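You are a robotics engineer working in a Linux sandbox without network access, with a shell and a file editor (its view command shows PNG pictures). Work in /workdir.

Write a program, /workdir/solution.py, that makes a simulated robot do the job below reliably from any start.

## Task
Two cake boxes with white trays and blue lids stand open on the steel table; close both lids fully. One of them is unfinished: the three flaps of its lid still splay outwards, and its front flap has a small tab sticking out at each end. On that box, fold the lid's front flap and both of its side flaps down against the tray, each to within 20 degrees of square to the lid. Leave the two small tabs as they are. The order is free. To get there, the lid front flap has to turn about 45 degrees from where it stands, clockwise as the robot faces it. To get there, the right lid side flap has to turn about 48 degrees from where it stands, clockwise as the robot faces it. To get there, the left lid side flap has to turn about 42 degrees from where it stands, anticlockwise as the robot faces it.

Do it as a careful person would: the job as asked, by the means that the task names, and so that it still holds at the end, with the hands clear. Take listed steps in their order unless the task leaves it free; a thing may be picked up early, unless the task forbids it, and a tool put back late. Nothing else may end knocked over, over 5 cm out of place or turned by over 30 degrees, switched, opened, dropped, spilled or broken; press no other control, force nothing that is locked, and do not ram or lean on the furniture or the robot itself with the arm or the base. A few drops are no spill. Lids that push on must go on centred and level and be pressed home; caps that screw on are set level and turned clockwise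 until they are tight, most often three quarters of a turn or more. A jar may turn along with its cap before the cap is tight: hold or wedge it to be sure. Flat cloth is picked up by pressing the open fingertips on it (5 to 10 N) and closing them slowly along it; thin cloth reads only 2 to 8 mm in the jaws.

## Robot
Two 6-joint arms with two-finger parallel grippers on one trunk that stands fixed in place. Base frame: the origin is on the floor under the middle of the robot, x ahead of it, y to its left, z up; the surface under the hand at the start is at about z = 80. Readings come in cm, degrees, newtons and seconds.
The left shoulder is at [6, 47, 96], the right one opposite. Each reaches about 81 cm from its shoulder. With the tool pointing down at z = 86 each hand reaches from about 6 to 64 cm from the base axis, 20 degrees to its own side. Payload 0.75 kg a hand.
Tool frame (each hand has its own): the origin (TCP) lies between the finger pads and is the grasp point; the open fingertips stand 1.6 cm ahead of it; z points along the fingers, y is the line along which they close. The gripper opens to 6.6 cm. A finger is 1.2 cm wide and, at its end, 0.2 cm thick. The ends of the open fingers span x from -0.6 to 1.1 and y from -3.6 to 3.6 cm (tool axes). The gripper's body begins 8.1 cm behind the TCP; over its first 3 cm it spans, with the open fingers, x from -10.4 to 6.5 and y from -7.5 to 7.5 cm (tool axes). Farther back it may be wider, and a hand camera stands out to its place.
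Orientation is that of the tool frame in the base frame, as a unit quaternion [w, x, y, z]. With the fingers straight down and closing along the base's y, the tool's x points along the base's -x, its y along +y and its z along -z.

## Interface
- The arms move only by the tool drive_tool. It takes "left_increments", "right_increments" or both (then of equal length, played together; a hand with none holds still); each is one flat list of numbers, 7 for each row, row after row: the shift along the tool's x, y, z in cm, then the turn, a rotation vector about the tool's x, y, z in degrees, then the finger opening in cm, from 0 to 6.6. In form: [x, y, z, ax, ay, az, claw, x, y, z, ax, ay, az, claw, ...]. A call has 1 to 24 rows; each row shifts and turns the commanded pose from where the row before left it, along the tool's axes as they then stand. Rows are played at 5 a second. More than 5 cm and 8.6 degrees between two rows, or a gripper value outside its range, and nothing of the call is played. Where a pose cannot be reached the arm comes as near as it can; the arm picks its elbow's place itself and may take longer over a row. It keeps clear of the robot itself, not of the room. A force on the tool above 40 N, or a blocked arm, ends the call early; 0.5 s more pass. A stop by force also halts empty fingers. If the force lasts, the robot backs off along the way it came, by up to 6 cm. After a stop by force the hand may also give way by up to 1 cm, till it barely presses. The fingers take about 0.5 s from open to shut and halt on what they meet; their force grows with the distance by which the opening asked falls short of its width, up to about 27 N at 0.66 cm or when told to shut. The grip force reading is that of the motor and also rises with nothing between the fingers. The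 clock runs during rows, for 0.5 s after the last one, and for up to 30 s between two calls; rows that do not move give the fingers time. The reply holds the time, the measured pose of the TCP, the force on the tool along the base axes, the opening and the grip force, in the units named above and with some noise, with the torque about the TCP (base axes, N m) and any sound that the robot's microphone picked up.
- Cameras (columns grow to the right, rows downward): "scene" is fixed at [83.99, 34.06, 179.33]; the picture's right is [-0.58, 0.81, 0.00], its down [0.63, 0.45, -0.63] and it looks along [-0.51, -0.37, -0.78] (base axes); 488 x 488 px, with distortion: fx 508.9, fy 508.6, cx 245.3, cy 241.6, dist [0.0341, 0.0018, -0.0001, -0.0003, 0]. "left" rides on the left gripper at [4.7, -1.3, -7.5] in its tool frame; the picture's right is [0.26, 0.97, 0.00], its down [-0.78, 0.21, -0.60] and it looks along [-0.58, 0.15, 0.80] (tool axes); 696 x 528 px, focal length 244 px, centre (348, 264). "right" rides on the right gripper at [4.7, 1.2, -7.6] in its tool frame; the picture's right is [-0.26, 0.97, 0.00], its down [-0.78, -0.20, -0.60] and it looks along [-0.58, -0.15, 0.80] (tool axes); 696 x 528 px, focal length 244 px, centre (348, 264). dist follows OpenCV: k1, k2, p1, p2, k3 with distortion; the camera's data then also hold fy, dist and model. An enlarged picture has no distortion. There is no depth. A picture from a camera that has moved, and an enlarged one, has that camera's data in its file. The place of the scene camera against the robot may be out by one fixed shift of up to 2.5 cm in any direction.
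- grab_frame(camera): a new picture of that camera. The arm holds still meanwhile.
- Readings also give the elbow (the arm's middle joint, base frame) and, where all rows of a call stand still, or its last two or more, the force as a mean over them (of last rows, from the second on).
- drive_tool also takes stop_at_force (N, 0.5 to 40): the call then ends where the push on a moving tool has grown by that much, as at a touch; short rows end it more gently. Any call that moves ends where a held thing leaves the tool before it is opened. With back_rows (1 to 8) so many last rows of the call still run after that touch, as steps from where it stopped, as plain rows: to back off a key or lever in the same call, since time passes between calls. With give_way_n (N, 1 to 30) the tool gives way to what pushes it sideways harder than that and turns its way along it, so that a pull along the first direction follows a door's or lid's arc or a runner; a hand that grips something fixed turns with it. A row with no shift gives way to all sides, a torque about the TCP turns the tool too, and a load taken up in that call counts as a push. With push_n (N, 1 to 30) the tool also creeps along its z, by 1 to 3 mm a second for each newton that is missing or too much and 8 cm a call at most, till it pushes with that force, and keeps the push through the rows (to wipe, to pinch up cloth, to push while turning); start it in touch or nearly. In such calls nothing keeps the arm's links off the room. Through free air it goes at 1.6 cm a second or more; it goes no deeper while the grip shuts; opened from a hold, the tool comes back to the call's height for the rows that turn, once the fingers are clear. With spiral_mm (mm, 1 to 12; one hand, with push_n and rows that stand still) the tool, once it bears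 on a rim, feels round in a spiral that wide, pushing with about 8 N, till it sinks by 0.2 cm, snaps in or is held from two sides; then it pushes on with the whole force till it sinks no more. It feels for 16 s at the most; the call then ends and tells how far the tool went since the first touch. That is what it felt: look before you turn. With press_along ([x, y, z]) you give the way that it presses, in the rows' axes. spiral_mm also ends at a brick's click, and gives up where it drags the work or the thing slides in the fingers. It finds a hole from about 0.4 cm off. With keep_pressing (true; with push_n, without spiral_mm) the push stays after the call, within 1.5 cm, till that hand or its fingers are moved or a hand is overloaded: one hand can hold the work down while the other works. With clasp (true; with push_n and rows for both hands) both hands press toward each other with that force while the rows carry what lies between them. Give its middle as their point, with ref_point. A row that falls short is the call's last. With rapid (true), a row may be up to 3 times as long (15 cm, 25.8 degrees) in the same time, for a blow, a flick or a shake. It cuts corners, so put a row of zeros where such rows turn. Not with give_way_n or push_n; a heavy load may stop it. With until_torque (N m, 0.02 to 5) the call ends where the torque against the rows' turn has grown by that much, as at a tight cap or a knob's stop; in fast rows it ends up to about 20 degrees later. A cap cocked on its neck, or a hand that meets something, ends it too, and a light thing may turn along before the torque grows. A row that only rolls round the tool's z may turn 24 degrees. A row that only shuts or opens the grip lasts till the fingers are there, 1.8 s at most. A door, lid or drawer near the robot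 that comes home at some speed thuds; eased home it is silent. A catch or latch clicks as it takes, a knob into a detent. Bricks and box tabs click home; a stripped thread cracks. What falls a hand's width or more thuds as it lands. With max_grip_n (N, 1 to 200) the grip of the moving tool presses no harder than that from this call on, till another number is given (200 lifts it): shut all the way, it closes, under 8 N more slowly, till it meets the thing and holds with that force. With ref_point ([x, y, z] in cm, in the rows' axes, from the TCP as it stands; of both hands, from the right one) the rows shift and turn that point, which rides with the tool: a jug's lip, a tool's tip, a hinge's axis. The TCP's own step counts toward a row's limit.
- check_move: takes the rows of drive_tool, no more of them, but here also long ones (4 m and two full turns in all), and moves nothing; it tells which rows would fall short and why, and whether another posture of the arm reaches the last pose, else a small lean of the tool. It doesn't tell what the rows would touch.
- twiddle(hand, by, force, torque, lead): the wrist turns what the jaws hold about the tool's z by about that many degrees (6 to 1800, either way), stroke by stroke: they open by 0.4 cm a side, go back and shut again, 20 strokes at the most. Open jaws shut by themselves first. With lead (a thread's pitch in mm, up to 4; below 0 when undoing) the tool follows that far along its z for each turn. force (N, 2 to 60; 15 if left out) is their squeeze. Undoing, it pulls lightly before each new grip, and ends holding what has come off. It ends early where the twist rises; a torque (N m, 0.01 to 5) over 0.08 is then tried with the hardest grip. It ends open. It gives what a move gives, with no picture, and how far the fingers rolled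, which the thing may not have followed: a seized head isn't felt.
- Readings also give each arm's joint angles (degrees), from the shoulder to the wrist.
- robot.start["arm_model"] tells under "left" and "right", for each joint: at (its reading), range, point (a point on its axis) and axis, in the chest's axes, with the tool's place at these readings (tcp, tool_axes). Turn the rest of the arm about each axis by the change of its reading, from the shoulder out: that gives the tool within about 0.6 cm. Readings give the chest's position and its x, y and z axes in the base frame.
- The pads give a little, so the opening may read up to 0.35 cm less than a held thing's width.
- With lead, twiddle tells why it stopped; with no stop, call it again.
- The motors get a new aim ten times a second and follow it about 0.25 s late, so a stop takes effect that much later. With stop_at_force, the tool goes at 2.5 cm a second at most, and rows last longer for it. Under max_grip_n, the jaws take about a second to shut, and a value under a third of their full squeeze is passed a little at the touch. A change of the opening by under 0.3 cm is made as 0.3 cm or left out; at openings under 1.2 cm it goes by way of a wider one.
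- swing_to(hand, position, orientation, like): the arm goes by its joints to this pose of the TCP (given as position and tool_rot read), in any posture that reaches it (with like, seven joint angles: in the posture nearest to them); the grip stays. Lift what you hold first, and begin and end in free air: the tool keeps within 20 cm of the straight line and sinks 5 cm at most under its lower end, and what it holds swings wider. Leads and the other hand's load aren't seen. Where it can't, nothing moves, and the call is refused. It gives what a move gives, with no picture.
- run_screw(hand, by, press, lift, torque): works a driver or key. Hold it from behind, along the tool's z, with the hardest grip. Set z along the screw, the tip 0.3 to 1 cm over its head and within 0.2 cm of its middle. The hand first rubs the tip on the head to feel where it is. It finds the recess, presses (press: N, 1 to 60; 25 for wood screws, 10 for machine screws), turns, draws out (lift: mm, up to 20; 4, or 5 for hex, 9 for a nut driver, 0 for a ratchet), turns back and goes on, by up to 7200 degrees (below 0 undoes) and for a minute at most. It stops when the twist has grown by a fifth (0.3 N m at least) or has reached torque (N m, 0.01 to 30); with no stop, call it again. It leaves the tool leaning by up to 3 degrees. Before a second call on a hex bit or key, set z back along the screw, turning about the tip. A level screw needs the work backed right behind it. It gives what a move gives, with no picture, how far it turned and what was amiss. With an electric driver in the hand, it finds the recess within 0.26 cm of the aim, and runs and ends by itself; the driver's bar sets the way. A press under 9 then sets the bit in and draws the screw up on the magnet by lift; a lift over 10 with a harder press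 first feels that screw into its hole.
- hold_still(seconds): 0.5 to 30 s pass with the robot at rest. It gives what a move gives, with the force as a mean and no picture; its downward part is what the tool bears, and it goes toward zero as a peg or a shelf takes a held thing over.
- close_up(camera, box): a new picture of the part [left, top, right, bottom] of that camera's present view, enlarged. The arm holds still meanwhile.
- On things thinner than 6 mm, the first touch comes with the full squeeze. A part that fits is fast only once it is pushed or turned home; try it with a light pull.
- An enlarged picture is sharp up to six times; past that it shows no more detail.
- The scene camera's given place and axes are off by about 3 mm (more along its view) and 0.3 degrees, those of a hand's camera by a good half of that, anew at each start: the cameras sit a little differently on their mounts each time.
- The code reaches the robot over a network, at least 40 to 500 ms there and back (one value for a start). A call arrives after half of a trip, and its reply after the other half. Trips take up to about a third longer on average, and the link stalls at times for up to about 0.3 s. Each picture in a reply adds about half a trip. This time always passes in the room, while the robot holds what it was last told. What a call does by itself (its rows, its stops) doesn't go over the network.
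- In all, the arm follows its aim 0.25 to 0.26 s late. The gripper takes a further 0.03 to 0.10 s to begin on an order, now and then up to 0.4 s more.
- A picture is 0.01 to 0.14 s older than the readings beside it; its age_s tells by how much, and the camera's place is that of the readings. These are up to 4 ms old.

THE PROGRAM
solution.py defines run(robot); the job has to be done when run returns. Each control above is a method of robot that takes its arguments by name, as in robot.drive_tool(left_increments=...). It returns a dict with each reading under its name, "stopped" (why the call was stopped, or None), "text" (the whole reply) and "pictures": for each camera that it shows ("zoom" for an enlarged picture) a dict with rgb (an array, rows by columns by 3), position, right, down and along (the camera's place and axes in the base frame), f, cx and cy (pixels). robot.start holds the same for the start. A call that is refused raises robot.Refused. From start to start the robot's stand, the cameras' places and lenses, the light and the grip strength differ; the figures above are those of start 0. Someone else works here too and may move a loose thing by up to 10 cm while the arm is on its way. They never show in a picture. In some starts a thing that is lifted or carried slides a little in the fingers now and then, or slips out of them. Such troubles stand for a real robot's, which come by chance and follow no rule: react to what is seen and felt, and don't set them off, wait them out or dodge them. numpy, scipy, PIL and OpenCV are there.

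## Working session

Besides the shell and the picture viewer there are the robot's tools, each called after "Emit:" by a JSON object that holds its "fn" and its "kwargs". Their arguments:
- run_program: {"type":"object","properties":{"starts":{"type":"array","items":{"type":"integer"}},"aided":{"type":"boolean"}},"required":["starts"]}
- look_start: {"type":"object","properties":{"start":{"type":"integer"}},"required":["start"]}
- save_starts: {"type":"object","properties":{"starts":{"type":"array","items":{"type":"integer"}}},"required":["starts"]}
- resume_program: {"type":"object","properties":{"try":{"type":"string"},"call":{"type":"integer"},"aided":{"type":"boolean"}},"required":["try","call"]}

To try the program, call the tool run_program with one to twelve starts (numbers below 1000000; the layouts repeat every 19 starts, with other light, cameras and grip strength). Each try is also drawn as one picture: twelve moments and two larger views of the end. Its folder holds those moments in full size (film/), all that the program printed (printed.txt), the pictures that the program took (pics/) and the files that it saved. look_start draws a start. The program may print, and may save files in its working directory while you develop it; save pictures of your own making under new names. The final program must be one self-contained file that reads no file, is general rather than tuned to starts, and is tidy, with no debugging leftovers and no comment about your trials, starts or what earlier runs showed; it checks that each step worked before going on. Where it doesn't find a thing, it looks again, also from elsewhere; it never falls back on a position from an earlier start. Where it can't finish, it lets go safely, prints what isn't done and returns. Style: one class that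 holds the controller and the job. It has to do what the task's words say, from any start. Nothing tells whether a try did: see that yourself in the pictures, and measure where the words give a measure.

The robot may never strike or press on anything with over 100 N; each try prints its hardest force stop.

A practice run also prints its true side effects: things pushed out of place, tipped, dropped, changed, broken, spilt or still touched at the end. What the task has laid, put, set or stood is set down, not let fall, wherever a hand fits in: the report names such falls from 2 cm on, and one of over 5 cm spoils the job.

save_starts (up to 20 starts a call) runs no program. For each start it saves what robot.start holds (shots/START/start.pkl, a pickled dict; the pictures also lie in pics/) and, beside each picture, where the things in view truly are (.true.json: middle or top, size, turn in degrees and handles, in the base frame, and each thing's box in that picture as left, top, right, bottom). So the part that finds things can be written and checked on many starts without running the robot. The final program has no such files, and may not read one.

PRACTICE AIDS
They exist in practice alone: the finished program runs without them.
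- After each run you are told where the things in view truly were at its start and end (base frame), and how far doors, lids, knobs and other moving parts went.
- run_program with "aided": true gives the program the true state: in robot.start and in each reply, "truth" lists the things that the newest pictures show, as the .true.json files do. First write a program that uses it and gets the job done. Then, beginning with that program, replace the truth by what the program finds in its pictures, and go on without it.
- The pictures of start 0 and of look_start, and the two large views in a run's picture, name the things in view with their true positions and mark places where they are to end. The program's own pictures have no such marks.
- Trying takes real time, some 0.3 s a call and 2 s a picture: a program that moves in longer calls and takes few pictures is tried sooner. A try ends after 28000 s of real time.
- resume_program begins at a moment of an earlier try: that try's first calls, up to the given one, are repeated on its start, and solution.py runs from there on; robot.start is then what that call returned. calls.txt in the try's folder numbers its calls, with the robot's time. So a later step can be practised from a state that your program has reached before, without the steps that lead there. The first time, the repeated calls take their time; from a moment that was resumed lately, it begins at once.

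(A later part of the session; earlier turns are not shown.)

```bash
cd /workdir && ls dev runs && wc -l dev/main.py && sed -n 1,420p dev/main.py
```

```text
dev:
an1.py
an2.py
an3.py
an4.py
e1.py
e2.py
e3.py
e4.py
errs.pkl
fake.py
lib.py
main.py
o
show.py
show2.py
t1.py
tex.pkl
to1.py
to2.py
tv1.py
tv2.py
tv3.py
tv4.py
v1.py
vis.py

runs:
002_start0
003_start0
004_start0
005_start0
005_start19
006_start0
007_start0
008_start0
008_start5
009_start1
009_start11
009_start2
009_start3
009_start6
009_start7
878 dev/main.py
"""Shuts both cake boxes and folds down the three splayed lid flaps of the unfinished one.

A card model of each box is fitted to the blue outlines that the scene camera and the hand cameras see. The same fit
gives the scene camera's shift and the offsets of the arms' joints. Lids and flaps are stroked round their hinges with
shut fingertips; while one hand folds a flap, the other holds the light box down.

Lengths are in cm. Joints are in radians, all other angles in degrees.
"""
from itertools import product
from types import SimpleNamespace

import cv2
import numpy as np
from scipy.ndimage import gaussian_filter1d
from scipy.spatial.transform import Rotation

HANDS = ("left", "right")
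CAMERAS = ("scene",) + HANDS
OTHER = {"left": "right", "right": "left"}
UP = np.array([0.0, 0.0, 1.0])

# The estimated state: seven values a box, the table's height, the scene camera's shift and each arm's joint offsets.
# A lid is shut at 0 degrees; a flap is square to its lid at 90.
KINDS = FINISHED, UNFINISHED = 0, 1
X, Y, YAW, LID, FRONT, LEFT, RIGHT = range(7)
BOX = (slice(0, 7), slice(7, 14))
TABLE = 14
ERROR = {"scene": slice(15, 18), "left": slice(18, 24), "right": slice(24, 30)}
STATE_SIZE = 30

STEPS = {(FINISHED, LID): "shut the finished box's lid", (UNFINISHED, LID): "shut the unfinished box's lid",
         (UNFINISHED, LEFT): "fold the left side flap", (UNFINISHED, RIGHT): "fold the right side flap",
         (UNFINISHED, FRONT): "fold the front flap"}
TRIES_A_STEP = 4
LID_SHUT, FLAP_SNUG, FLAP_FOLDED = 2.5, 82, 73

# The box, and the raster on which its panels are drawn (along the hinge, away from the hinge).
TRAY_HALF, TRAY_HEIGHT = 9.8, 8.0
LID_HALF, LID_LENGTH, FLAP_DEPTH, TAB_REACH = 10.05, 19.9, 6.8, 16.65
RASTER_CORNER, RASTER_SIZE, RASTER_SCALE = np.array([-18, -1]), np.array([36, 23]), 20
NOTHING, PALE, BLUE = range(3)
OUTLINE_STEP = 0.7

# The arm, as balls (x, y, z, radius) in the tool's axes about the fingertips, which stand TIP ahead of the TCP.
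TIP = 1.5
OPEN, SHUT = 6.6, 0.0
FINGER_BALLS = np.array([[0.25, 0.2, -0.3, 0.65], [0.25, 0.4, -1.3, 0.95], [0.25, 0.7, -2.5, 1.3],
                         [0.25, 1.0, -3.8, 1.6], [0, 1.6, -5.2, 2.0], [0, 2.3, -6.7, 2.5]])
HAND_BALLS = np.array(
    [[0, 0, -0.3, 0.5], [0, 0, -1.5, 0.9], [0, 0, -3, 1.5], [0, 0, -4.7, 2.2], [0, 0, -6.7, 3.0], [4.7, 0, -10, 2.2],
     [-7, 0, -13, 2.8], [-10, 0, -12.5, 2.8], [-2, 0, -13, 3.2], [0, 0, -17, 3.2], [0, 0, -21.5, 3.5]]
    + [[x, y, -10.3, 2.0] for x in (-2.8, 0.7) for y in (-6, -3, 0, 3, 6)])


def unit(vectors):
    return vectors / (np.linalg.norm(vectors, axis=-1, keepdims=True) + 1e-12)


def turn(vectors):
    return Rotation.from_rotvec(vectors.reshape(-1, 3)).as_matrix().reshape(vectors.shape + (3,))


def turn_vector(matrices):
    return Rotation.from_matrix(matrices.reshape(-1, 3, 3)).as_rotvec().reshape(matrices.shape[:-1])


def cos_sin(degrees):
    return np.cos(np.radians(degrees)), np.sin(np.radians(degrees))


def grid(*values):
    return [column.ravel().astype(float) for column in np.meshgrid(*values)]


def sample(picture, pixels):
    """The picture's values at a table of pixel places."""
    return cv2.remap(picture, pixels.astype(np.float32), None, cv2.INTER_LINEAR, borderMode=cv2.BORDER_REPLICATE)


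class Trouble(Exception):
    """A step cannot go on as planned."""


class BoxCloser:
    def __init__(self, robot):
        self.robot = robot
        self.readings = dict(robot.start)
        self.random = np.random.default_rng(0)
        self.arms = {hand: self.arm_model(hand) for hand in HANDS}
        self.prints = [self.draw_panels(kind) for kind in KINDS]
        self.outlines = [self.trace_outline(panels) for panels in self.prints]

        self.state = np.zeros(STATE_SIZE)
        self.boxes = self.state[:TABLE].reshape(2, 7)
        self.boxes[:, FRONT:] = [90, 90, 90], [90 - 45, 90 - 42, 90 - 48]
        self.state[TABLE] = 80
        self.spread = np.eye(STATE_SIZE)
        self.spread[ERROR["scene"], ERROR["scene"]] *= 1.5 ** 2
        for hand in HANDS:
            self.spread[ERROR[hand], ERROR[hand]] = self.joint_spread(hand, 0.9, 6, 3.5)
        self.placed = set()
        self.calibrated = set()

    # ---------------------------------------------------------------- the job

    def run(self):
        tries = dict.fromkeys(STEPS, 0)
        try:
            self.look(["scene"])
            self.survey(KINDS)
            while steps := [step for step in self.open_steps(FLAP_SNUG) if tries[step] < TRIES_A_STEP]:
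                kind, part = step = steps[0]
                tries[step] += 1
                try:
                    if part == LID:
                        self.shut_lid(kind)
                    else:
                        self.fold_flap(part)
                except (Trouble, self.robot.Refused) as trouble:
                    print(f"Broke off a try to {STEPS[step]}: {trouble}.")
                    self.withdraw()
                self.survey([kind])
        except (Trouble, self.robot.Refused) as trouble:
            print(f"Had to stop: {trouble}.")
            self.withdraw()
        undone = [name for step, name in STEPS.items() if not self.is_done(step, FLAP_FOLDED)]
        print("Not done: " + "; ".join(undone) + "." if undone else "Both lids are shut and the flaps are folded.")

    def is_done(self, step, folded):
        kind, part = step
        angle = self.boxes[kind, part]
        return kind in self.placed and (angle < LID_SHUT if part == LID else angle > folded)

    def open_steps(self, folded):
        """The steps that are left and can be taken now: flaps are folded against the tray, so only on a shut lid."""
        return [(kind, part) for kind, part in STEPS
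                if not self.is_done((kind, part), folded) and (part == LID or self.is_done((kind, LID), folded))]

    def shut_lid(self, kind):
        hand, path = self.plan_lid(kind)
        (_, *stroke, home, away), = self.approach(kind, {hand: path})
        self.drive(hand, stroke, 0.7)
        self.drive(hand, [home], 0.15)
        self.press_lid(hand, keep=False)
        self.lift_off(hand, away)

    def fold_flap(self, flap):
        hand, path, hold = self.plan_fold(flap)
        holder = OTHER[hand]
        (above, near, _), (_, beside, *stroke, home, out, away) = self.approach(UNFINISHED, {holder: hold, hand: path})
        self.drive(holder, [near], 1.5)
        self.press_lid(holder, keep=True)
        self.drive(hand, [beside], 1.5)
        self.settle(hand, beside)
        for joints in stroke:
            self.drive(hand, [joints], 0.6)
        self.drive(hand, [home], 0.15, free=False)
        self.drive(hand, [out, away], 1.2)
        self.lift_off(holder, above)

    def approach(self, kind, paths):
        """Brings the hands to where their paths begin, looks once more, and gives the paths as that look puts them."""
        for hand, path in paths.items():
            self.travel(hand, path[0], SHUT)
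            self.settle(hand, path[0])
        planned = self.state.copy()
        if kind not in self.look(["scene", *paths], angles_changed=False) or not self.calibrated >= set(paths):
            raise Trouble("the box is not where it was seen")
        if np.linalg.norm(self.corners(self.state, kind) - self.corners(planned, kind), axis=1).max() > 2.5:
            raise Trouble("the box has been moved")
        rot = turn(np.radians(self.boxes[kind, YAW] - planned[BOX[kind]][YAW]) * UP)
        moved = []
        for hand, path in paths.items():
            tips, tools, _, _ = self.forward(hand, path)
            tips = self.foot(self.state, kind) + (tips - self.foot(planned, kind)) @ rot.T
            moved.append(self.inverse(hand, tips, rot @ tools, path)[0])
        return moved

    def survey(self, kinds):
        """Takes the hands clear and looks, from other places if need be, until these boxes are seen."""
        for detour, spot in ((0, (45, 22)), (25, (52, 8)), (-25, (38, 30)), (10, (42, 0)), (-10, (58, 20))):
            for hand in reversed(HANDS):
                self.go_to_view(hand, kinds, detour, spot)
            if self.look(CAMERAS) >= set(kinds) and self.placed == set(KINDS):
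                return
        raise Trouble("a box is nowhere to be seen")

    def go_to_view(self, hand, kinds, detour, spot):
        """Points a hand's camera at the nearest of these boxes or, while a box is missing, at a spot of the table."""
        side = 1 if hand == "left" else -1
        if self.placed == set(KINDS):
            kind = min(kinds if UNFINISHED in kinds else KINDS, key=lambda k: -side * self.boxes[k, Y])
            corners = self.corners(self.state, kind)
            target, yaw = (corners.min(0) + corners.max(0)) / 2 + 2 * UP, self.boxes[kind, YAW]
        else:
            target, yaw = np.array([spot[0], side * spot[1], self.state[TABLE] + 16]), 0
        try:
            self.travel(hand, self.plan_view(hand, target, yaw - side * 50 + detour), OPEN)
        except Trouble as trouble:
            print(f"The {hand} hand looks from where it is: {trouble}.")

    # ---------------------------------------------------------------- the box model

    @staticmethod
    def draw_panels(kind):
        """Rasters of the outer faces: lid, front, left and right flap, then the back, front, left and right wall."""
        along, away = np.meshgrid(*((np.arange(size * RASTER_SCALE) + 0.5) / RASTER_SCALE + corner
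                                    for size, corner in zip(RASTER_SIZE, RASTER_CORNER)))
        along = np.abs(along)

        def card(half, depth):
            return (along < half) & (away > 0) & (away < depth)

        def scalloped(depth):
            radius = LID_HALF / 14
            bulge = np.sqrt(np.maximum(0, radius ** 2 - (along % (2 * radius) - radius) ** 2))
            return np.where((along < LID_HALF) & (away < depth - radius + bulge), PALE, BLUE)

        front = card(LID_HALF, FLAP_DEPTH)
        if kind == UNFINISHED:
            front |= np.hypot(np.maximum(0, along - 14), np.maximum(0, np.abs(away - 3.5) - 2.5)) < 0.8
            front |= np.hypot(along - TAB_REACH + 1.75, away - 3.45) < 1.75
        front &= np.hypot(along, away - FLAP_DEPTH) > 1.1
        side = card(LID_LENGTH / 2 - 0.2, FLAP_DEPTH) * np.where(np.abs(away - 0.42) < 0.13, PALE, BLUE)
        wall = card(TRAY_HALF, TRAY_HEIGHT)
        return np.array([card(LID_HALF, LID_LENGTH) * scalloped(2.14), front * scalloped(1.43), side, side,
                         wall * BLUE, wall * PALE, wall * PALE, wall * PALE], np.uint8)

    @staticmethod
    def trace_outline(panels):
        """Points round the blue areas; a row holds the panel, the place on it and the way into the blue."""
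        rows, step = [], round(OUTLINE_STEP * RASTER_SCALE)
        for panel, raster in enumerate(panels):
            blue = (raster == BLUE).astype(np.uint8)
            slope = np.stack(np.gradient(cv2.GaussianBlur(blue.astype(np.float32), (0, 0), 2))[::-1], -1)
            for contour in cv2.findContours(blue, cv2.RETR_LIST, cv2.CHAIN_APPROX_NONE)[0]:
                cells = contour[step // 2::step, 0]
                inward = unit(slope[cells[:, 1], cells[:, 0]])
                places = (cells + 0.5 - 0.5 * inward) / RASTER_SCALE + RASTER_CORNER
                rows.append(np.c_[np.full(len(cells), panel), places, inward])
        return np.concatenate(rows)

    @staticmethod
    def foot(state, kind):
        return np.r_[state[BOX[kind]][[X, Y]], state[TABLE]]

    def frames(self, state, kind):
        """For each panel: the middle of its hinge, the ways along and away from the hinge, and the outward normal."""
        box, foot = state[BOX[kind]], self.foot(state, kind)
        c, s = cos_sin(box[YAW])
        back, left = np.array([c, s, 0]), np.array([-s, c, 0])
        hinge = foot + TRAY_HALF * back + TRAY_HEIGHT * UP
        c, s = cos_sin(box[LID])
        ahead, top = -c * back + s * UP, s * back + c * UP
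        frames = [[hinge, left, ahead, top]]
        for angle, out, along, reach in zip(box[FRONT:], (ahead, left, -left), (left, ahead, ahead),
                                            (LID_LENGTH / 2, LID_HALF, LID_HALF)):
            c, s = cos_sin(angle)
            frames.append([hinge + LID_LENGTH / 2 * ahead + reach * out, along, c * out - s * top, s * out + c * top])
        for out, along in ((back, left), (-back, left), (left, back), (-left, back)):
            frames.append([foot + TRAY_HALF * out, along, UP, out])
        return np.array(frames)

    @staticmethod
    def panel_sizes(kind):
        front = TAB_REACH if kind == UNFINISHED else LID_HALF
        return np.array([[LID_HALF, LID_LENGTH], [front, FLAP_DEPTH]] + 2 * [[LID_LENGTH / 2, FLAP_DEPTH]]
                        + 4 * [[TRAY_HALF, TRAY_HEIGHT]])

    def corners(self, state, kind):
        frames, sizes = self.frames(state, kind), self.panel_sizes(kind)
        return np.concatenate([frames[:, 0] + a * sizes[:, :1] * frames[:, 1] + b * sizes[:, 1:] * frames[:, 2]
                               for a in (-1, 1) for b in (0, 1)])

    def box_distance(self, state, kind, points):
        nearest = np.full(points.shape[:-1], np.inf)
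        for frame, (half, depth) in zip(self.frames(state, kind), self.panel_sizes(kind)):
            local = (points - frame[0]) @ frame[1:].T
            gap = local - np.clip(local, [-half, 0, 0], [half, depth, 0])
            nearest = np.minimum(nearest, np.linalg.norm(gap, axis=-1))
        return nearest

    def places(self, state, kind, outline, shift=0):
        frames, local = self.frames(state, kind)[outline[:, 0].astype(int)], outline[:, 1:3] + shift
        return frames[:, 0] + local[:, :1] * frames[:, 1] + local[:, 1:] * frames[:, 2]

    @staticmethod
    def altered(state, kind, parts, values):
        state = state.copy()
        state[BOX[kind]][parts] = values
        return state

    # ---------------------------------------------------------------- pictures

    def take_picture(self, camera):
        if camera in HANDS:
            return self.call(self.robot.grab_frame, camera=camera)["pictures"][camera]
        whole = self.make_view(camera, self.robot.start["pictures"][camera])
        size = np.array(whole.rgb.shape[1::-1])
        low, high = 0 * size, size
        if self.placed == set(KINDS):
            corners = np.concatenate([self.corners(self.state, kind) for kind in KINDS])
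            pixels = self.project(whole, self.state[ERROR[camera]], corners)
            low, high = np.clip(pixels.min(0) - 40, 0, size - 100), np.clip(pixels.max(0) + 40, 100, size)
        return self.call(self.robot.close_up, camera=camera, box=np.r_[low, high].tolist())["pictures"]["zoom"]

    def make_view(self, camera, picture):
        """A picture made ready for fitting. A hand camera's place is kept in the axes of its tool."""
        rgb = cv2.GaussianBlur(picture["rgb"].astype(np.float32), (0, 0), 0.7)
        view = SimpleNamespace(
            camera=camera, rgb=rgb, blueness=np.log(rgb[..., 2] + 15) - 1.3 * np.log(rgb[..., 0] + 15), blurred={},
            focal=picture["f"], centre=np.array([picture["cx"], picture["cy"]]), eye=np.array(picture["position"]),
            axes=np.array([picture["right"], picture["down"], picture["along"]]))
        if camera in HANDS:
            tip, tool = self.read_pose(camera)
            view.joints, view.eye, view.axes = self.read_joints(camera), (view.eye - tip) @ tool, view.axes @ tool
        view.free = self.free_of_robot(view)
        return view

    def free_of_robot(self, view):
        """1 where the picture shows the room, 0 where the robot may be in the way, and at the border."""
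        balls = []
        for hand in HANDS:
            joints, margin = self.posture(hand), 1.5 * (hand != view.camera)
            tip, tool, _, _ = self.forward(hand, joints)
            for side in (-1, 1):
                local = (FINGER_BALLS[:, :3] + [0, self.arms[hand].opening / 2, 0]) * [1, side, 1]
                balls.append(np.c_[tip + local @ tool.T, FINGER_BALLS[:, 3] + margin])
            if hand != view.camera:
                centres, radii = self.balls(hand, joints)
                balls.append(np.c_[centres, radii + margin])
        balls = np.concatenate(balls)
        rows, columns = np.mgrid[:view.rgb.shape[0]:4, :view.rgb.shape[1]:4]
        eye, rays = self.rays(view, self.state, np.stack([columns, rows], -1) + 1.5)
        offsets = balls[:, :3] - eye
        along = rays @ offsets.T
        covered = ((along > 0) & (np.sum(offsets ** 2, 1) - along ** 2 < balls[:, 3] ** 2)).any(-1)
        free = cv2.resize((~covered).astype(np.float32), view.rgb.shape[1::-1])
        free[[0, -1]] = free[:, [0, -1]] = 0
        return free

    def camera_pose(self, view, error):
        if view.camera == "scene":
            return view.eye + error, view.axes
        tip, tool, _, _ = self.forward(view.camera, view.joints + np.radians(error))
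        return tip + tool @ view.eye, view.axes @ tool.swapaxes(-1, -2)

    def project(self, view, error, points):
        eye, axes = self.camera_pose(view, error)
        seen = (points - eye[..., None, :]) @ axes.swapaxes(-1, -2)
        return view.centre + view.focal * seen[..., :2] / np.maximum(seen[..., 2:], 1)

    def rays(self, view, state, pixels):
        eye, axes = self.camera_pose(view, state[ERROR[view.camera]])
        return eye, unit((pixels - view.centre) / view.focal @ axes[:2] + axes[2])

    def blue_panel(self, view, state, kinds, pixels):
        """For each pixel, the number of the panel whose blue it should show, or -1."""
        eye, rays = self.rays(view, state, pixels)
        nearest, owner = np.full(pixels.shape[:-1], np.inf), np.full(pixels.shape[:-1], -1)
        for kind in kinds:
            for panel, (frame, raster) in enumerate(zip(self.frames(state, kind), self.prints[kind])):
                start, way = frame[1:] @ (eye - frame[0]), rays @ frame[1:].T
                far = -start[2] / (way[..., 2] + 1e-12)
                cells = (start[:2] + far[..., None] * way[..., :2] - RASTER_CORNER) * RASTER_SCALE
                cells = np.clip(cells, 0, RASTER_SIZE * RASTER_SCALE - 1).astype(int)
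                colour = raster[cells[..., 1], cells[..., 0]]
                hit = (colour != NOTHING) & (far > 0) & (far < nearest)
                nearest[hit] = far[hit]
                owner[hit] = np.where((colour[hit] == BLUE) & (start[2] > 0), 8 * kind + panel, -1)
        return owner

    def edges(self, view, state, kind, kinds):
        """The points of a box's outline at which the picture should change to blue, with normals into the blue."""
        outline = self.outlines[kind]
        shifts = (0, 0.05 * outline[:, 3:], 0.05 * outline[:, :2:-1] * [1, -1])
        points = np.array([self.places(state, kind, outline, shift) for shift in shifts])
        pixels, inside, beside = self.project(view, state[ERROR[view.camera]], points)
        normals = unit(beside - pixels)[:, ::-1] * [1, -1]
        normals *= np.sign(np.sum(normals * (inside - pixels), 1, keepdims=True))
        owner = self.blue_panel(view, state, kinds, pixels + np.array([0.3, 2.5, -0.7, -2.5])[:, None, None] * normals)
        keep = (owner[0] == 8 * kind + outline[:, 0]) & (owner[1] >= 0) & (owner[2:] < 0).all(0)
        weights = np.minimum(1, np.linalg.norm(beside - pixels, axis=1) / 0.05 * OUTLINE_STEP / 8)
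        return SimpleNamespace(outline=outline[keep], points=points[0, keep], pixels=pixels[keep],
                               normals=normals[keep], weights=weights[keep])

    @staticmethod
    def agreement(view, edges, pixels, reach):
        """How well the picture bears out these edges, to about reach pixels, for each row of pixel places."""
        if not len(edges.outline):
            return np.zeros(len(pixels))
        if reach not in view.blurred:
            view.blurred[reach] = cv2.GaussianBlur(view.blueness, (0, 0), reach / 2)
        inside, outside = (sample(view.blurred[reach], pixels + step * edges.normals) for step in (reach, -reach))
        return (sample(view.free, pixels) * (np.clip((inside - outside) / 0.35, -0.5, 1) - 0.4)) @ edges.weights

    @staticmethod
    def find_edges(view, edges, reach):
        """How far along its normal each edge is found, whether it is found, and whether it is in sight at all."""
        steps = np.arange(-reach - 3, reach + 3.1, 0.5)
        probes = edges.pixels[:, None] + steps[:, None] * edges.normals[:, None]
        contrast = 6 * gaussian_filter1d(sample(view.blueness, probes), 2, order=1)
        appeal = np.minimum(contrast, 0.3 + 0.2 * contrast) * (1 - 0.4 * (steps / steps[-1]) ** 2)
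        rows, best = np.arange(len(probes)), 6 + np.argmax(appeal[:, 6:-6], 1)
        near = best[:, None] + np.arange(-4, 5)
        change = np.sum(np.gradient(sample(view.rgb, probes), axis=1) ** 2, -1)[rows[:, None], near] ** 2 + 1e-9
        in_sight = sample(view.free, probes).min(1) > 0.5
        return np.sum(change * steps[near], 1) / change.sum(1), in_sight & (contrast[rows, best] > 0.08), in_sight

    # ---------------------------------------------------------------- estimating the state

    def look(self, cameras, angles_changed=True):
        """Takes pictures and brings the state up to date. Gives the boxes that the pictures confirm."""
        views = [self.make_view(camera, self.take_picture(camera)) for camera in cameras]
        fit = self.fit(views, self.state, self.placed, set(), angles_changed)
        for view in views:
            lost = set(KINDS) - (fit.kinds - fit.refuted)
            if lost:
                trial = self.fit(views, self.search(view, fit.start, lost), set(KINDS), lost, True)
                fit = max(fit, trial, key=lambda one: one.merit)
```

```bash
cd /workdir && sed -n 420,900p dev/main.py
```

```text
                fit = max(fit, trial, key=lambda one: one.merit)
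        if fit.refuted or len(fit.views) < len(views):
            fit = self.fit(fit.views, fit.start, fit.kinds - fit.refuted, fit.fresh, angles_changed or bool(fit.fresh))
        self.state[:], self.spread = fit.state, fit.spread
        self.placed = (fit.kinds - fit.refuted) - (fit.fresh - fit.confirmed)
        self.calibrated |= {view.camera for view in fit.views}
        return fit.confirmed

    def fit(self, views, start, kinds, fresh, angles_changed):
        """Fits these boxes and the cameras' errors to the views. Nothing is known beforehand of the fresh boxes."""
        spread = self.loosened(views, fresh, angles_changed)
        prior = np.linalg.inv(spread)
        state, fit = start, self.refine([], start, start, prior, kinds)
        if angles_changed:
            steady = [view for view in views if view.camera == "scene" or view.camera in self.calibrated]
            state = self.sweep_angles(steady, state, kinds - fresh, 5)
        mean = state
        for count, view in enumerate(views, 1):
            guesses = self.guess_offsets(view, state, spread, kinds) if view.camera in HANDS else [state]
            fits = [self.refine(views[:count], guess, mean, prior, kinds) for guess in guesses]
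            fit = max(fits, key=lambda one: one.merit)
            state = fit.state
        if angles_changed:
            state = self.sweep_angles(fit.views, state, kinds, 3)
            fit = self.refine(views, state, np.r_[state[:TABLE], mean[TABLE:]], prior, kinds)
        fit.start, fit.kinds, fit.fresh = start, set(kinds), fresh
        return fit

    def loosened(self, views, fresh, angles_changed):
        """The state's covariance, with what may have changed since the last look added."""
        spread = self.spread.copy()
        for kind in KINDS:
            doubt = np.r_[1, 1, 2, [6] * 4] if angles_changed else np.r_[0.4, 0.4, 1, [1] * 4]
            doubt[:LID] *= 10 if kind in fresh else 1
            doubt[FRONT:] *= kind == UNFINISHED
            spread[BOX[kind], BOX[kind]] += np.diag(doubt ** 2)
        for hand in {view.camera for view in views} & set(HANDS):
            spread[ERROR[hand], ERROR[hand]] += self.joint_spread(hand, 0.35, 0.6, 2)
        return spread

    def sweep_angles(self, views, state, kinds, reach):
        """Tries each hinge through its whole range. One that the views say nothing about stays as it is."""
        for kind, part in STEPS:
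            if kind in kinds:
                angles = np.r_[state[BOX[kind]][part], np.arange(0, 91, 3) if part == LID else np.arange(30, 91, 4)]
                scores = -0.04 * np.abs(angles - angles[0])
                for (i, angle), view in product(enumerate(angles), views):
                    edges = self.edges(view, self.altered(state, kind, part, angle), kind, kinds)
                    scores[i] += self.agreement(view, edges, edges.pixels[None], reach)[0]
                state = self.altered(state, kind, part, angles[np.argmax(scores)])
        return state

    def guess_offsets(self, view, state, spread, kinds):
        """A few states whose joint offsets, drawn as widely as they are in doubt, lay the model on a hand's picture."""
        where = ERROR[view.camera]
        outlines = [self.edges(view, state, kind, kinds) for kind in kinds]

        def best_near(centre, width, count, reach):
            errors = centre + width * self.random.multivariate_normal(np.zeros(6), spread[where, where], count)
            scores = np.zeros(count)
            for edges in outlines:
                scores += self.agreement(view, edges, self.project(view, errors, edges.points), reach)
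            return errors[np.argmax(scores)]

        guesses = [state]
        for _ in range(2 if view.camera in self.calibrated else 6):
            guesses.append(state.copy())
            guesses[-1][where] = best_near(best_near(state[where], 1.7, 1500, 9), 0.3, 700, 4)
        return guesses

    def refine(self, views, state, mean, prior, kinds):
        """Draws the model onto the edges nearby, by robust Gauss-Newton steps, and judges the outcome."""
        for reach in (10, 7, 5, 3, 2):
            slope, gap, weight, due, met = self.measure(views, state, kinds, reach)
            step = np.zeros(STATE_SIZE)
            for scale in (reach / 2, reach / 3, reach / 4):
                trust = weight / (1 + ((gap - slope @ step) / max(scale, 0.7)) ** 2) ** 2
                information = slope.T @ (trust[:, None] * slope) + prior
                step = np.linalg.solve(information, slope.T @ (trust * gap) + prior @ (mean - state))
            state = state + step
        return SimpleNamespace(
            state=state, spread=np.linalg.inv(information), due=due, met=met,
            merit=met.sum() - 0.5 * due.sum() - 0.5 * (state - mean) @ prior @ (state - mean),
            views=[view for i, view in enumerate(views) if met[:, i].sum() > max(20, 0.62 * due[:, i].sum())],
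            confirmed={kind for kind in kinds if met[kind].sum() > max(40, 0.62 * due[kind].sum())},
            refuted={kind for kind in kinds if due[kind].sum() > 40 and met[kind].sum() < 0.62 * due[kind].sum()})

    def measure(self, views, state, kinds, reach):
        """Slopes, gaps and weights of the edges found; and, by box and view, how many are due and how many met."""
        slopes, gaps, weights = [np.zeros((0, STATE_SIZE))], [[]], [[]]
        due, met = np.zeros((2, len(KINDS), len(views)))
        for kind, (i, view) in product(kinds, enumerate(views)):
            edges, where = self.edges(view, state, kind, kinds), ERROR[view.camera]
            if not len(edges.outline):
                continue
            gap, found, in_sight = self.find_edges(view, edges, reach)
            due[kind, i], met[kind, i] = in_sight.sum(), np.sum(found & (np.abs(gap) < 1.5))
            free = np.r_[BOX[kind], TABLE, where]
            nudged = state + 0.01 * np.eye(STATE_SIZE)[free]
            points = np.array([self.places(one, kind, edges.outline) for one in nudged])
            moves = self.project(view, nudged[:, where], points) - edges.pixels
            slope = np.zeros((len(gap), STATE_SIZE))
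            slope[:, free] = np.sum(moves * edges.normals, -1).T / 0.01
            slopes.append(slope[found])
            gaps.append(gap[found])
            weights.append(edges.weights[found] / 4)
        return np.concatenate(slopes), np.concatenate(gaps), np.concatenate(weights), due, met

    def search(self, view, state, lost):
        """Looks all over the table for the lost boxes. Gives the state with their best places that do not overlap."""
        choices = []
        for kind in KINDS:
            if kind not in lost:
                choices.append([(0, state[BOX[kind]][:FRONT])])
                continue
            poses = product((28, 46, 64), range(-36, 37, 18), range(-30, 31, 15), range(0, 91, 15))
            rough = sorted((self.slide(view, state, kind, pose, 9, 6) for pose in poses), key=lambda hit: -hit[0])
            choices.append([])
            while rough and len(choices[-1]) < 4:
                pose = rough[0][1]
                poses = [pose + [0, 0, yaw, lid] for yaw in (-7, 0, 7) for lid in (-10, -5, 0, 5, 10)]
                choices[-1].append(max((self.slide(view, state, kind, near, 3, 3) for near in poses),
                                       key=lambda hit: hit[0]))
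                rough = [hit for hit in rough if np.linalg.norm(hit[1][:YAW] - pose[:YAW]) > 6]
        pair = max(product(*choices), key=lambda pair: pair[0][0] + pair[1][0] - 1000 * (
            np.linalg.norm(pair[0][1][:YAW] - pair[1][1][:YAW]) < 2 * TRAY_HALF))
        for kind, (_, pose) in zip(KINDS, pair):
            state = self.altered(state, kind, slice(FRONT), pose)
        return state

    def slide(self, view, state, kind, pose, span, reach):
        """The best score and pose of a box that is slid over the table by up to span."""
        edges = self.edges(view, self.altered(state, kind, slice(FRONT), pose), kind, [kind])
        shifts = np.stack(grid(np.linspace(-span, span, 13), np.linspace(-span, span, 13), [0]), 1)
        pixels = self.project(view, state[ERROR[view.camera]], edges.points + shifts[:, None])
        scores = self.agreement(view, edges, pixels, reach)
        return scores.max(), pose + np.r_[shifts[np.argmax(scores)], 0]

    def joint_spread(self, hand, shift, tilt, most):
        """The covariance of joint offsets that shift and tilt the fingertips by about this much."""
        tip, _, points, axes = self.forward(hand, self.read_joints(hand))
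        effect = np.c_[np.radians(np.cross(axes, tip - points)) / shift, axes / tilt]
        return np.linalg.inv(effect @ effect.T + np.eye(6) / most ** 2)

    # ---------------------------------------------------------------- planning

    def plan_view(self, hand, target, bearing):
        heading, tilt, distance = grid(range(-60, 61, 15), [15, 25, 35, 45], [26, 30, 34])
        cost = (heading / 25) ** 2 + ((tilt - 35) / 15) ** 2 + ((distance - 34) / 8) ** 2
        directions = self.pointing(bearing + heading, tilt)
        tips = target - distance[:, None] * directions
        tools = self.tool_frames(hand, tips, directions, 0 * tilt)
        paths, _ = self.rank(hand, (tips + 5 * tools[..., 0])[:, None], tools, cost, shun=self.posture(OTHER[hand]))
        if not len(paths):
            raise Trouble("no place to look from is within reach")
        return paths[0, 0]

    def plan_lid(self, kind):
        """A hand and its path: above the lid, along the lid's arc, home, and away."""
        side, radius, tilt, swing = grid([-6, -3, 0, 3, 6], [14, 16], range(0, 51, 10), [-30, 0, 30])
        cost = (side / 8) ** 2 + (16 - radius) / 8 + ((tilt - 10) / 40) ** 2 + (swing / 60) ** 2
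        start = self.boxes[kind, LID]
        arc = [(angle, 0.3, 0) for angle in np.linspace(start, min(start, 6), int(start / 10) + 2)]
        states, tips = self.waypoints(kind, LID, side, radius, [(start, 4, 3), (start, 1.5, 0), *arc, (0, 0.5, 0), (0, 7, 0)])
        plans = []
        for hand in HANDS:
            tools = self.tools_from_above(hand, tips[:, -1], tilt, swing)
            paths, costs = self.rank(hand, tips, tools, cost, kind, states, self.posture(OTHER[hand]))
            plans += [(cost, hand, path) for cost, path in zip(costs, paths)]
        if not plans:
            raise Trouble("the lid is out of reach")
        return min(plans, key=lambda plan: plan[0])[1:]

    def plan_fold(self, flap):
        """The folding hand, its path, and the path of the hand that holds the box down meanwhile."""
        plans = []
        for hand in HANDS:
            folds, fold_costs = self.rank_folds(hand, flap)
            holds, hold_costs = self.rank_holds(OTHER[hand])
            for fold, fold_cost in zip(folds, fold_costs):
                room = self.arm_gap(*self.balls(OTHER[hand], holds), hand, fold[[0, 1, -3, -1]]).min((1, 2))
                costs = fold_cost + hold_costs + 2 * np.maximum(0, 3 - room)
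                plans += [(cost, hand, fold, hold) for cost, hold in zip(costs[room > 0.3], holds[room > 0.3])]
        if not plans:
            raise Trouble("the hands cannot reach the flap and hold the box together")
        return min(plans, key=lambda plan: plan[0])[1:]

    def rank_folds(self, hand, flap):
        """Paths that lead down beside the flap, along its arc, home against the tray, out and away."""
        places = [-6, -3, 3, 6] if flap == FRONT else [-4, -2, 0, 2, 4, 6]
        place, lean, skew, roll = grid(places, [27, 33, 40], range(-30, 31, 10), range(-60, 61, 30))
        cost = (place / 8) ** 2 + ((lean - 38) / 15) ** 2 + (skew / 40) ** 2 + (roll / 90) ** 2
        start = min(self.boxes[UNFINISHED, flap], 75)
        arc = [(angle, 1.0, 0) for angle in np.linspace(start, 80, int((80 - start) / 12) + 2)]
        stations = [(start, 3, 6), (start, 2, 0), *arc, (90, 0.35, 0), (90, 3, 0.5), (90, 5, 9)]
        states, tips = self.waypoints(UNFINISHED, flap, place, np.full(len(place), 4.6), stations)
        _, along, _, out = self.frames(states[-1], UNFINISHED)[flap - LID]
        directions = unit(-UP - np.tan(np.radians(lean))[:, None] * out + np.tan(np.radians(skew))[:, None] * along)
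        return self.rank(hand, tips, self.tool_frames(hand, tips[:, -1], directions, roll), cost, UNFINISHED, states)

    def rank_holds(self, hand):
        """Paths that lead from above the shut lid to near it and onto it."""
        side, radius, tilt, swing = grid([-8, -6, -3, 0, 3, 6, 8], [7, 10, 13, 16], range(10, 51, 10), [-30, 0, 30])
        cost = (side / 8) ** 2 + ((radius - 12) / 8) ** 2 + ((tilt - 15) / 40) ** 2 + (swing / 60) ** 2
        states, tips = self.waypoints(UNFINISHED, LID, side, radius, [(0, 6, 0), (0, 1.2, 0), (0, 0, 0)])
        tools = self.tools_from_above(hand, tips[:, -1], tilt, swing)
        return self.rank(hand, tips, tools, cost, UNFINISHED, states, self.posture(OTHER[hand]))

    def waypoints(self, kind, part, along, away, stations):
        """States and fingertip places for points of a panel; a station is its angle, a lift off it and a rise."""
        states = [self.altered(self.state, kind, part, angle) for angle, _, _ in stations]
        tips = []
        for state, (_, lift, rise) in zip(states, stations):
            frame = self.frames(state, kind)[part - LID]
            tips.append(frame[0] + np.c_[along, away] @ frame[1:3] + lift * frame[3] + rise * UP)
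        return states, np.stack(tips, 1)

    @staticmethod
    def pointing(bearing, tilt):
        (c, s), (down, out) = cos_sin(bearing), cos_sin(tilt)
        return np.stack([out * c, out * s, -down], -1)

    def tools_from_above(self, hand, tips, tilt, swing):
        away = tips - self.arms[hand].points[1]
        directions = self.pointing(np.degrees(np.arctan2(away[:, 1], away[:, 0])) + swing, tilt)
        return self.tool_frames(hand, tips, directions, 0 * tilt)

    def tool_frames(self, hand, tips, directions, rolls):
        across = np.cross(UP, tips - self.arms[hand].points[1])
        y = unit(across - directions * np.sum(across * directions, -1, keepdims=True))
        return np.stack([np.cross(y, directions), y, directions], -1) @ turn(np.radians(rolls)[:, None] * UP)

    def rank(self, hand, tips, tools, cost, kind=None, states=(), shun=None):
        """The best of the options (waypoints, one tool frame, a cost) as joint paths, with their costs.

        The fingertips are to work on this kind of box, which passes through these states; shun is a posture of the
        other arm to keep away from.
        """
        paths, good = self.reach(hand, tips, np.broadcast_to(tools[:, None], tips.shape + (3,)))
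        paths, cost = paths[good], cost[good]
        room = self.clearance(hand, paths, self.placed - {kind}, shun).min(1)
        cost = cost + 2 * np.maximum(0, 3 - room) + 0.05 * np.maximum(0, 50 - np.degrees(paths[..., 2]).min(1))
        centres, radii = self.balls(hand, paths)
        wanted = radii + np.r_[-9, -9, -9, 0.3, 1.0, np.full(len(radii) - 5, 2.5)]
        crowding = np.zeros(len(paths))
        for i, state in enumerate(states):
            crowding = np.maximum(crowding, (wanted - self.box_distance(state, kind, centres[:, i])).max(1))
        cost = cost + 2 * crowding
        order = [i for i in np.argsort(cost) if room[i] > 0.3 and crowding[i] < 2][:80]
        return paths[order], cost[order]

    def reach(self, hand, tips, tools):
        """Joint paths for these options, and which of them the arm can follow at ease."""
        arm = self.arms[hand]
        wrist, now = tips - 21.5 * tools[..., 2] - arm.points[1], arm.points[4] - arm.points[1]
        seed = np.zeros(tips.shape[:-1] + (6,)) + np.radians([0, 10, 85, 0, 60, 0])
        seed[..., 0] = arm.at[0] + (np.arctan2(wrist[..., 1], wrist[..., 0]) - np.arctan2(now[1], now[0])) * arm.axes[0, 2]
        joints, error = self.inverse(hand, tips, tools, seed)
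        motors = np.degrees(joints) - self.state[ERROR[hand]]
        low, high = np.degrees(arm.limits)
        good = ((error < 0.1) & (np.minimum(motors - low, high - motors).min(-1) > 4)
                & (motors[..., 2] > 28) & (motors[..., 4] > 12) & (np.abs(motors[..., 3]) < 100))
        return joints, good.all(1)

    def clearance(self, hand, joints, kinds, shun):
        """How far the arm stays from the table, these boxes and the other arm."""
        centres, radii = self.balls(hand, joints)
        gap = centres[..., 2] - self.state[TABLE]
        for kind in kinds:
            gap = np.minimum(gap, self.box_distance(self.state, kind, centres))
        gap = gap - radii
        if shun is not None:
            gap = np.minimum(gap, self.arm_gap(centres, radii, OTHER[hand], shun))
        return gap.min(-1)

    def arm_gap(self, centres, radii, hand, postures):
        """How far each of these balls stays from that arm in those postures, less a margin."""
        others, other_radii = self.balls(hand, np.atleast_2d(postures))
        others, other_radii = others.reshape(-1, 3), np.tile(other_radii, len(others))
        squares = np.sum(centres ** 2, -1)[..., None] - 2 * centres @ others.T + np.sum(others ** 2, -1)
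        return (np.sqrt(np.maximum(squares, 0)) - other_radii).min(-1) - radii - 1.5

    # ---------------------------------------------------------------- moving

    def call(self, control, **arguments):
        reply = control(**arguments)
        self.readings.update(reply)
        return reply

    def travel(self, hand, goal, opening):
        """Goes through free air by the shortest of many bent joint paths that keeps clear of everything."""
        start, shun = self.posture(hand), self.posture(OTHER[hand])
        ends = self.clearance(hand, np.array([start, goal]), self.placed, shun)
        share = np.linspace(0, 1, 25)
        wanted = np.minimum(4.0, np.minimum(ends[0] + 20 * share, ends[1] + 20 * (1 - share)) - 0.3)
        bends = self.random.normal(size=(300, 2, 6)) * np.radians([25, 30, 30, 0, 30, 0])
        bends *= np.linspace(0, 1, len(bends))[:, None, None]
        waves = np.stack([np.sin(np.pi * share), 0.5 * np.sin(2 * np.pi * share)], 1)
        paths = start + share[:, None] * (goal - start) + waves @ bends
        low, high = self.arms[hand].limits + np.radians(self.state[ERROR[hand]])
        low = np.minimum(low + np.radians([3, 3, 22, 3, 112, 3]), np.minimum(start, goal) - 1e-6)
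        high = np.maximum(high - np.radians(3), np.maximum(start, goal) + 1e-6)
        paths = paths[((paths >= low) & (paths <= high)).all((1, 2))]
        lack = np.maximum(0, wanted - self.clearance(hand, paths, self.placed, shun)).max(1)
        length = np.linalg.norm(np.diff(paths, axis=1), axis=2).sum(1)
        best = np.argmin(10 * lack + length)
        if lack[best] > 2:
            raise Trouble(f"the {hand} hand has no clear way")
        stride = int(np.ceil(25 / (1 + np.degrees(length[best]) / 6)))
        self.drive(hand, paths[best][::-stride][::-1], 4.0, opening=opening)

    def drive(self, hand, path, step, free=True, opening=None):
        """Follows a joint path in rows of at most step cm, commanding beyond it by the joints' sag and friction.

        Where the hand ends free of any load, what it falls short by is taken as sag.
        """
        arm = self.arms[hand]
        joints = self.fill(hand, [self.read_joints(hand), *(path - np.radians(self.state[ERROR[hand]]))], step)
        arm.opening = arm.opening if opening is None else opening
        rows = []
        for before, after in zip(joints, joints[1:]):
            arm.sense = np.clip(arm.sense + (after - before) / np.radians(0.1), -1, 1)
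            tip, tool = arm.aim
            arm.aim = new_tip, new_tool = self.forward(hand, after + arm.sag + arm.sense * self.dead_band(hand, after))[:2]
            shift = tool.T @ (new_tip - TIP * new_tool[:, 2] - tip + TIP * tool[:, 2])
            twist = turn_vector(tool.T @ new_tool)
            parts = int(max(np.linalg.norm(shift) / 4.8, np.degrees(np.linalg.norm(twist)) / 8.3)) + 1
            rows += [[*(turn(twist * part / parts).T @ shift / parts), *np.degrees(twist / parts), arm.opening]
                     for part in range(parts)]
        self.play(hand, rows)
        if free:
            arm.sag = arm.sag + 0.8 * (joints[-1] - self.read_joints(hand))

    def fill(self, hand, path, step):
        filled = [path[0][None]]
        for start, end in zip(path, path[1:]):
            tips, tools, _, _ = self.forward(hand, np.linspace(start, end, 5))
            length = np.linalg.norm(np.diff(tips, axis=0), axis=1).max()
            angle = np.linalg.norm(turn_vector(tools[1:] @ tools[:-1].swapaxes(1, 2)), axis=1).max()
            filled.append(np.linspace(start, end, int(4 * max(length / step, np.degrees(angle) / 4.5)) + 2)[1:])
        return np.concatenate(filled)

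    def dead_band(self, hand, joints):
        """How far each joint trails its command by friction; the shoulder's grows with its load."""
        points = self.forward(hand, joints)[2]
        return np.radians([0.17, 0.3 + 0.017 * np.linalg.norm((points[4] - points[1])[:2]), 0.42, 0.05, 0.2, 0.13])

    def play(self, hand, rows, **options):
        arm = self.arms[hand]
        for first in range(0, len(rows), 24):
            increments = {f"{hand}_increments": np.ravel(rows[first:first + 24]).astype(float).tolist()}
            reply = self.call(self.robot.drive_tool, **increments, **options)
            if reply["stopped"] or "out of reach" in reply["text"]:
                arm.aim, arm.sag, arm.sense = self.read_pose(hand), np.zeros(6), np.zeros(6)
                raise Trouble(f"the {hand} hand was stopped ({reply['stopped'] or 'out of reach'})")

    def miss(self, hand, goal):
        return self.forward(hand, self.posture(hand))[0] - self.forward(hand, goal)[0]

    def settle(self, hand, goal):
        for _ in range(3):
            if np.linalg.norm(self.miss(hand, goal)) > 0.3:
                self.drive(hand, [goal], 1.5)

    def press_lid(self, hand, keep):
        """Lets the fingertips down onto a lid until they bear on it lightly, and checks that it is there and shut."""
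        arm = self.arms[hand]
        before = self.read_pose(hand)[0]
        self.play(hand, [[0] * 6 + [SHUT]] * 10, push_n=4 if keep else 3, keep_pressing=keep,
                  press_along=(arm.aim[1].T @ -UP).tolist())
        arm.aim = arm.aim[0] + self.read_pose(hand)[0] - before - 1.5 * UP, arm.aim[1]
        height = self.forward(hand, self.posture(hand))[0][2] - self.state[TABLE] - TRAY_HEIGHT
        if abs(height) > 1.5:
            raise Trouble(f"the {hand} hand came to rest {height:+.1f} cm from the height of a shut lid")

    def lift_off(self, hand, goal):
        """Rises after a press, which has moved the commanded pose by an amount that only now shows."""
        arm = self.arms[hand]
        self.drive(hand, [goal], 1.5, free=False)
        arm.aim = arm.aim[0] + self.miss(hand, goal), arm.aim[1]
        self.settle(hand, goal)

    def withdraw(self):
        """Backs each hand that is at work out along its fingers, the lower one first."""
        for hand in sorted(HANDS, key=lambda hand: self.read_pose(hand)[0][2]):
            arm = self.arms[hand]
            if arm.opening == SHUT:
                tip, tool, _, _ = self.forward(hand, self.posture(hand))
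                goal = self.inverse(hand, tip - 8 * tool[:, 2], tool, self.posture(hand))[0]
                try:
                    self.lift_off(hand, goal)
                except (Trouble, self.robot.Refused) as trouble:
                    print(f"The {hand} hand could not back out fully: {trouble}.")

    # ---------------------------------------------------------------- kinematics

    def arm_model(self, hand):
        """The arm's geometry in the base frame, and what the controller keeps of its commands."""
        model = self.robot.start["arm_model"][hand]
        chest, axes = np.array(self.readings["chest position"]), np.array(self.readings["chest axes"])
        used = np.linalg.norm(model["axis"], axis=1) > 0.5
        tool = turn(turn_vector((np.array(model["tool_axes"]) @ axes).T))
        return SimpleNamespace(
            used=used, at=np.radians(model["at"])[used], limits=np.radians(model["range"])[used].T,
            points=chest + np.array(model["point"])[used] @ axes, axes=unit(np.array(model["axis"])[used] @ axes),
            tool=tool, tip=chest + np.array(model["tcp"]) @ axes + TIP * tool[:, 2],
            aim=self.read_pose(hand), sag=np.zeros(6), sense=np.zeros(6), opening=self.readings[f"{hand}_grip_width"])

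    def forward(self, hand, joints):
        """The fingertips' place, the tool's axes, and each joint's place and axis."""
        arm = self.arms[hand]
        steps = turn((joints - arm.at)[..., None] * arm.axes)
        rot, shift = np.broadcast_to(np.eye(3), joints.shape[:-1] + (3, 3)), np.zeros(joints.shape[:-1] + (3,))
        points, axes = [], []
        for j, (point, axis) in enumerate(zip(arm.points, arm.axes)):
            points.append(rot @ point + shift)
            axes.append(rot @ axis)
            rot = rot @ steps[..., j, :, :]
            shift = points[-1] - rot @ point
        return rot @ arm.tip + shift, rot @ arm.tool, np.stack(points, -2), np.stack(axes, -2)

    def inverse(self, hand, tip, tool, seed):
        """The joints nearest to the seed for this pose, and the error that is left."""
        joints = seed
        for _ in range(25):
            at, rot, points, axes = self.forward(hand, joints)
            error = np.concatenate([tip - at, 20 * turn_vector(tool @ rot.swapaxes(-1, -2))], -1)
            if np.abs(error).max() < 0.005:
                break
            slope = np.concatenate([np.cross(axes, at[..., None, :] - points), 20 * axes], -1)
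            step = np.linalg.solve(slope @ slope.swapaxes(-1, -2) + np.eye(6), slope @ error[..., None])[..., 0]
            step /= np.maximum(1, np.abs(step).max(-1, keepdims=True) / 0.4)
            joints = np.clip(joints + step, *self.arms[hand].limits)
        return joints, np.linalg.norm(error, axis=-1)

    def read_pose(self, hand):
        """The fingertips' place and the tool's axes as the motors tell them."""
        tool = Rotation.from_quat(np.roll(self.readings[f"{hand}_tool_rot"], -1)).as_matrix()
        return np.array(self.readings[f"{hand}_position"]) + TIP * tool[:, 2], tool

    def read_joints(self, hand):
        seed = np.radians(self.readings[f"{hand}_joint angles"])[self.arms[hand].used]
        return self.inverse(hand, *self.read_pose(hand), seed)[0]

    def posture(self, hand):
        """The joints as they truly stand: the readings with the offsets that the cameras have shown."""
        return self.read_joints(hand) + np.radians(self.state[ERROR[hand]])

    def balls(self, hand, joints):
        """Centres and radii of the balls that stand for the hand and the forearm."""
        tip, tool, points, _ = self.forward(hand, joints)
        on_hand = tip[..., None, :] + HAND_BALLS[:, :3] @ tool.swapaxes(-1, -2)
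        share = np.linspace(0.15, 1, 7)[:, None]
        on_forearm = points[..., 4:5, :] * (1 - share) + points[..., 2:3, :] * share
        return np.concatenate([on_hand, on_forearm], -2), np.r_[HAND_BALLS[:, 3], np.full(len(share), 4.0)]


def run(robot):
    BoxCloser(robot).run()
```

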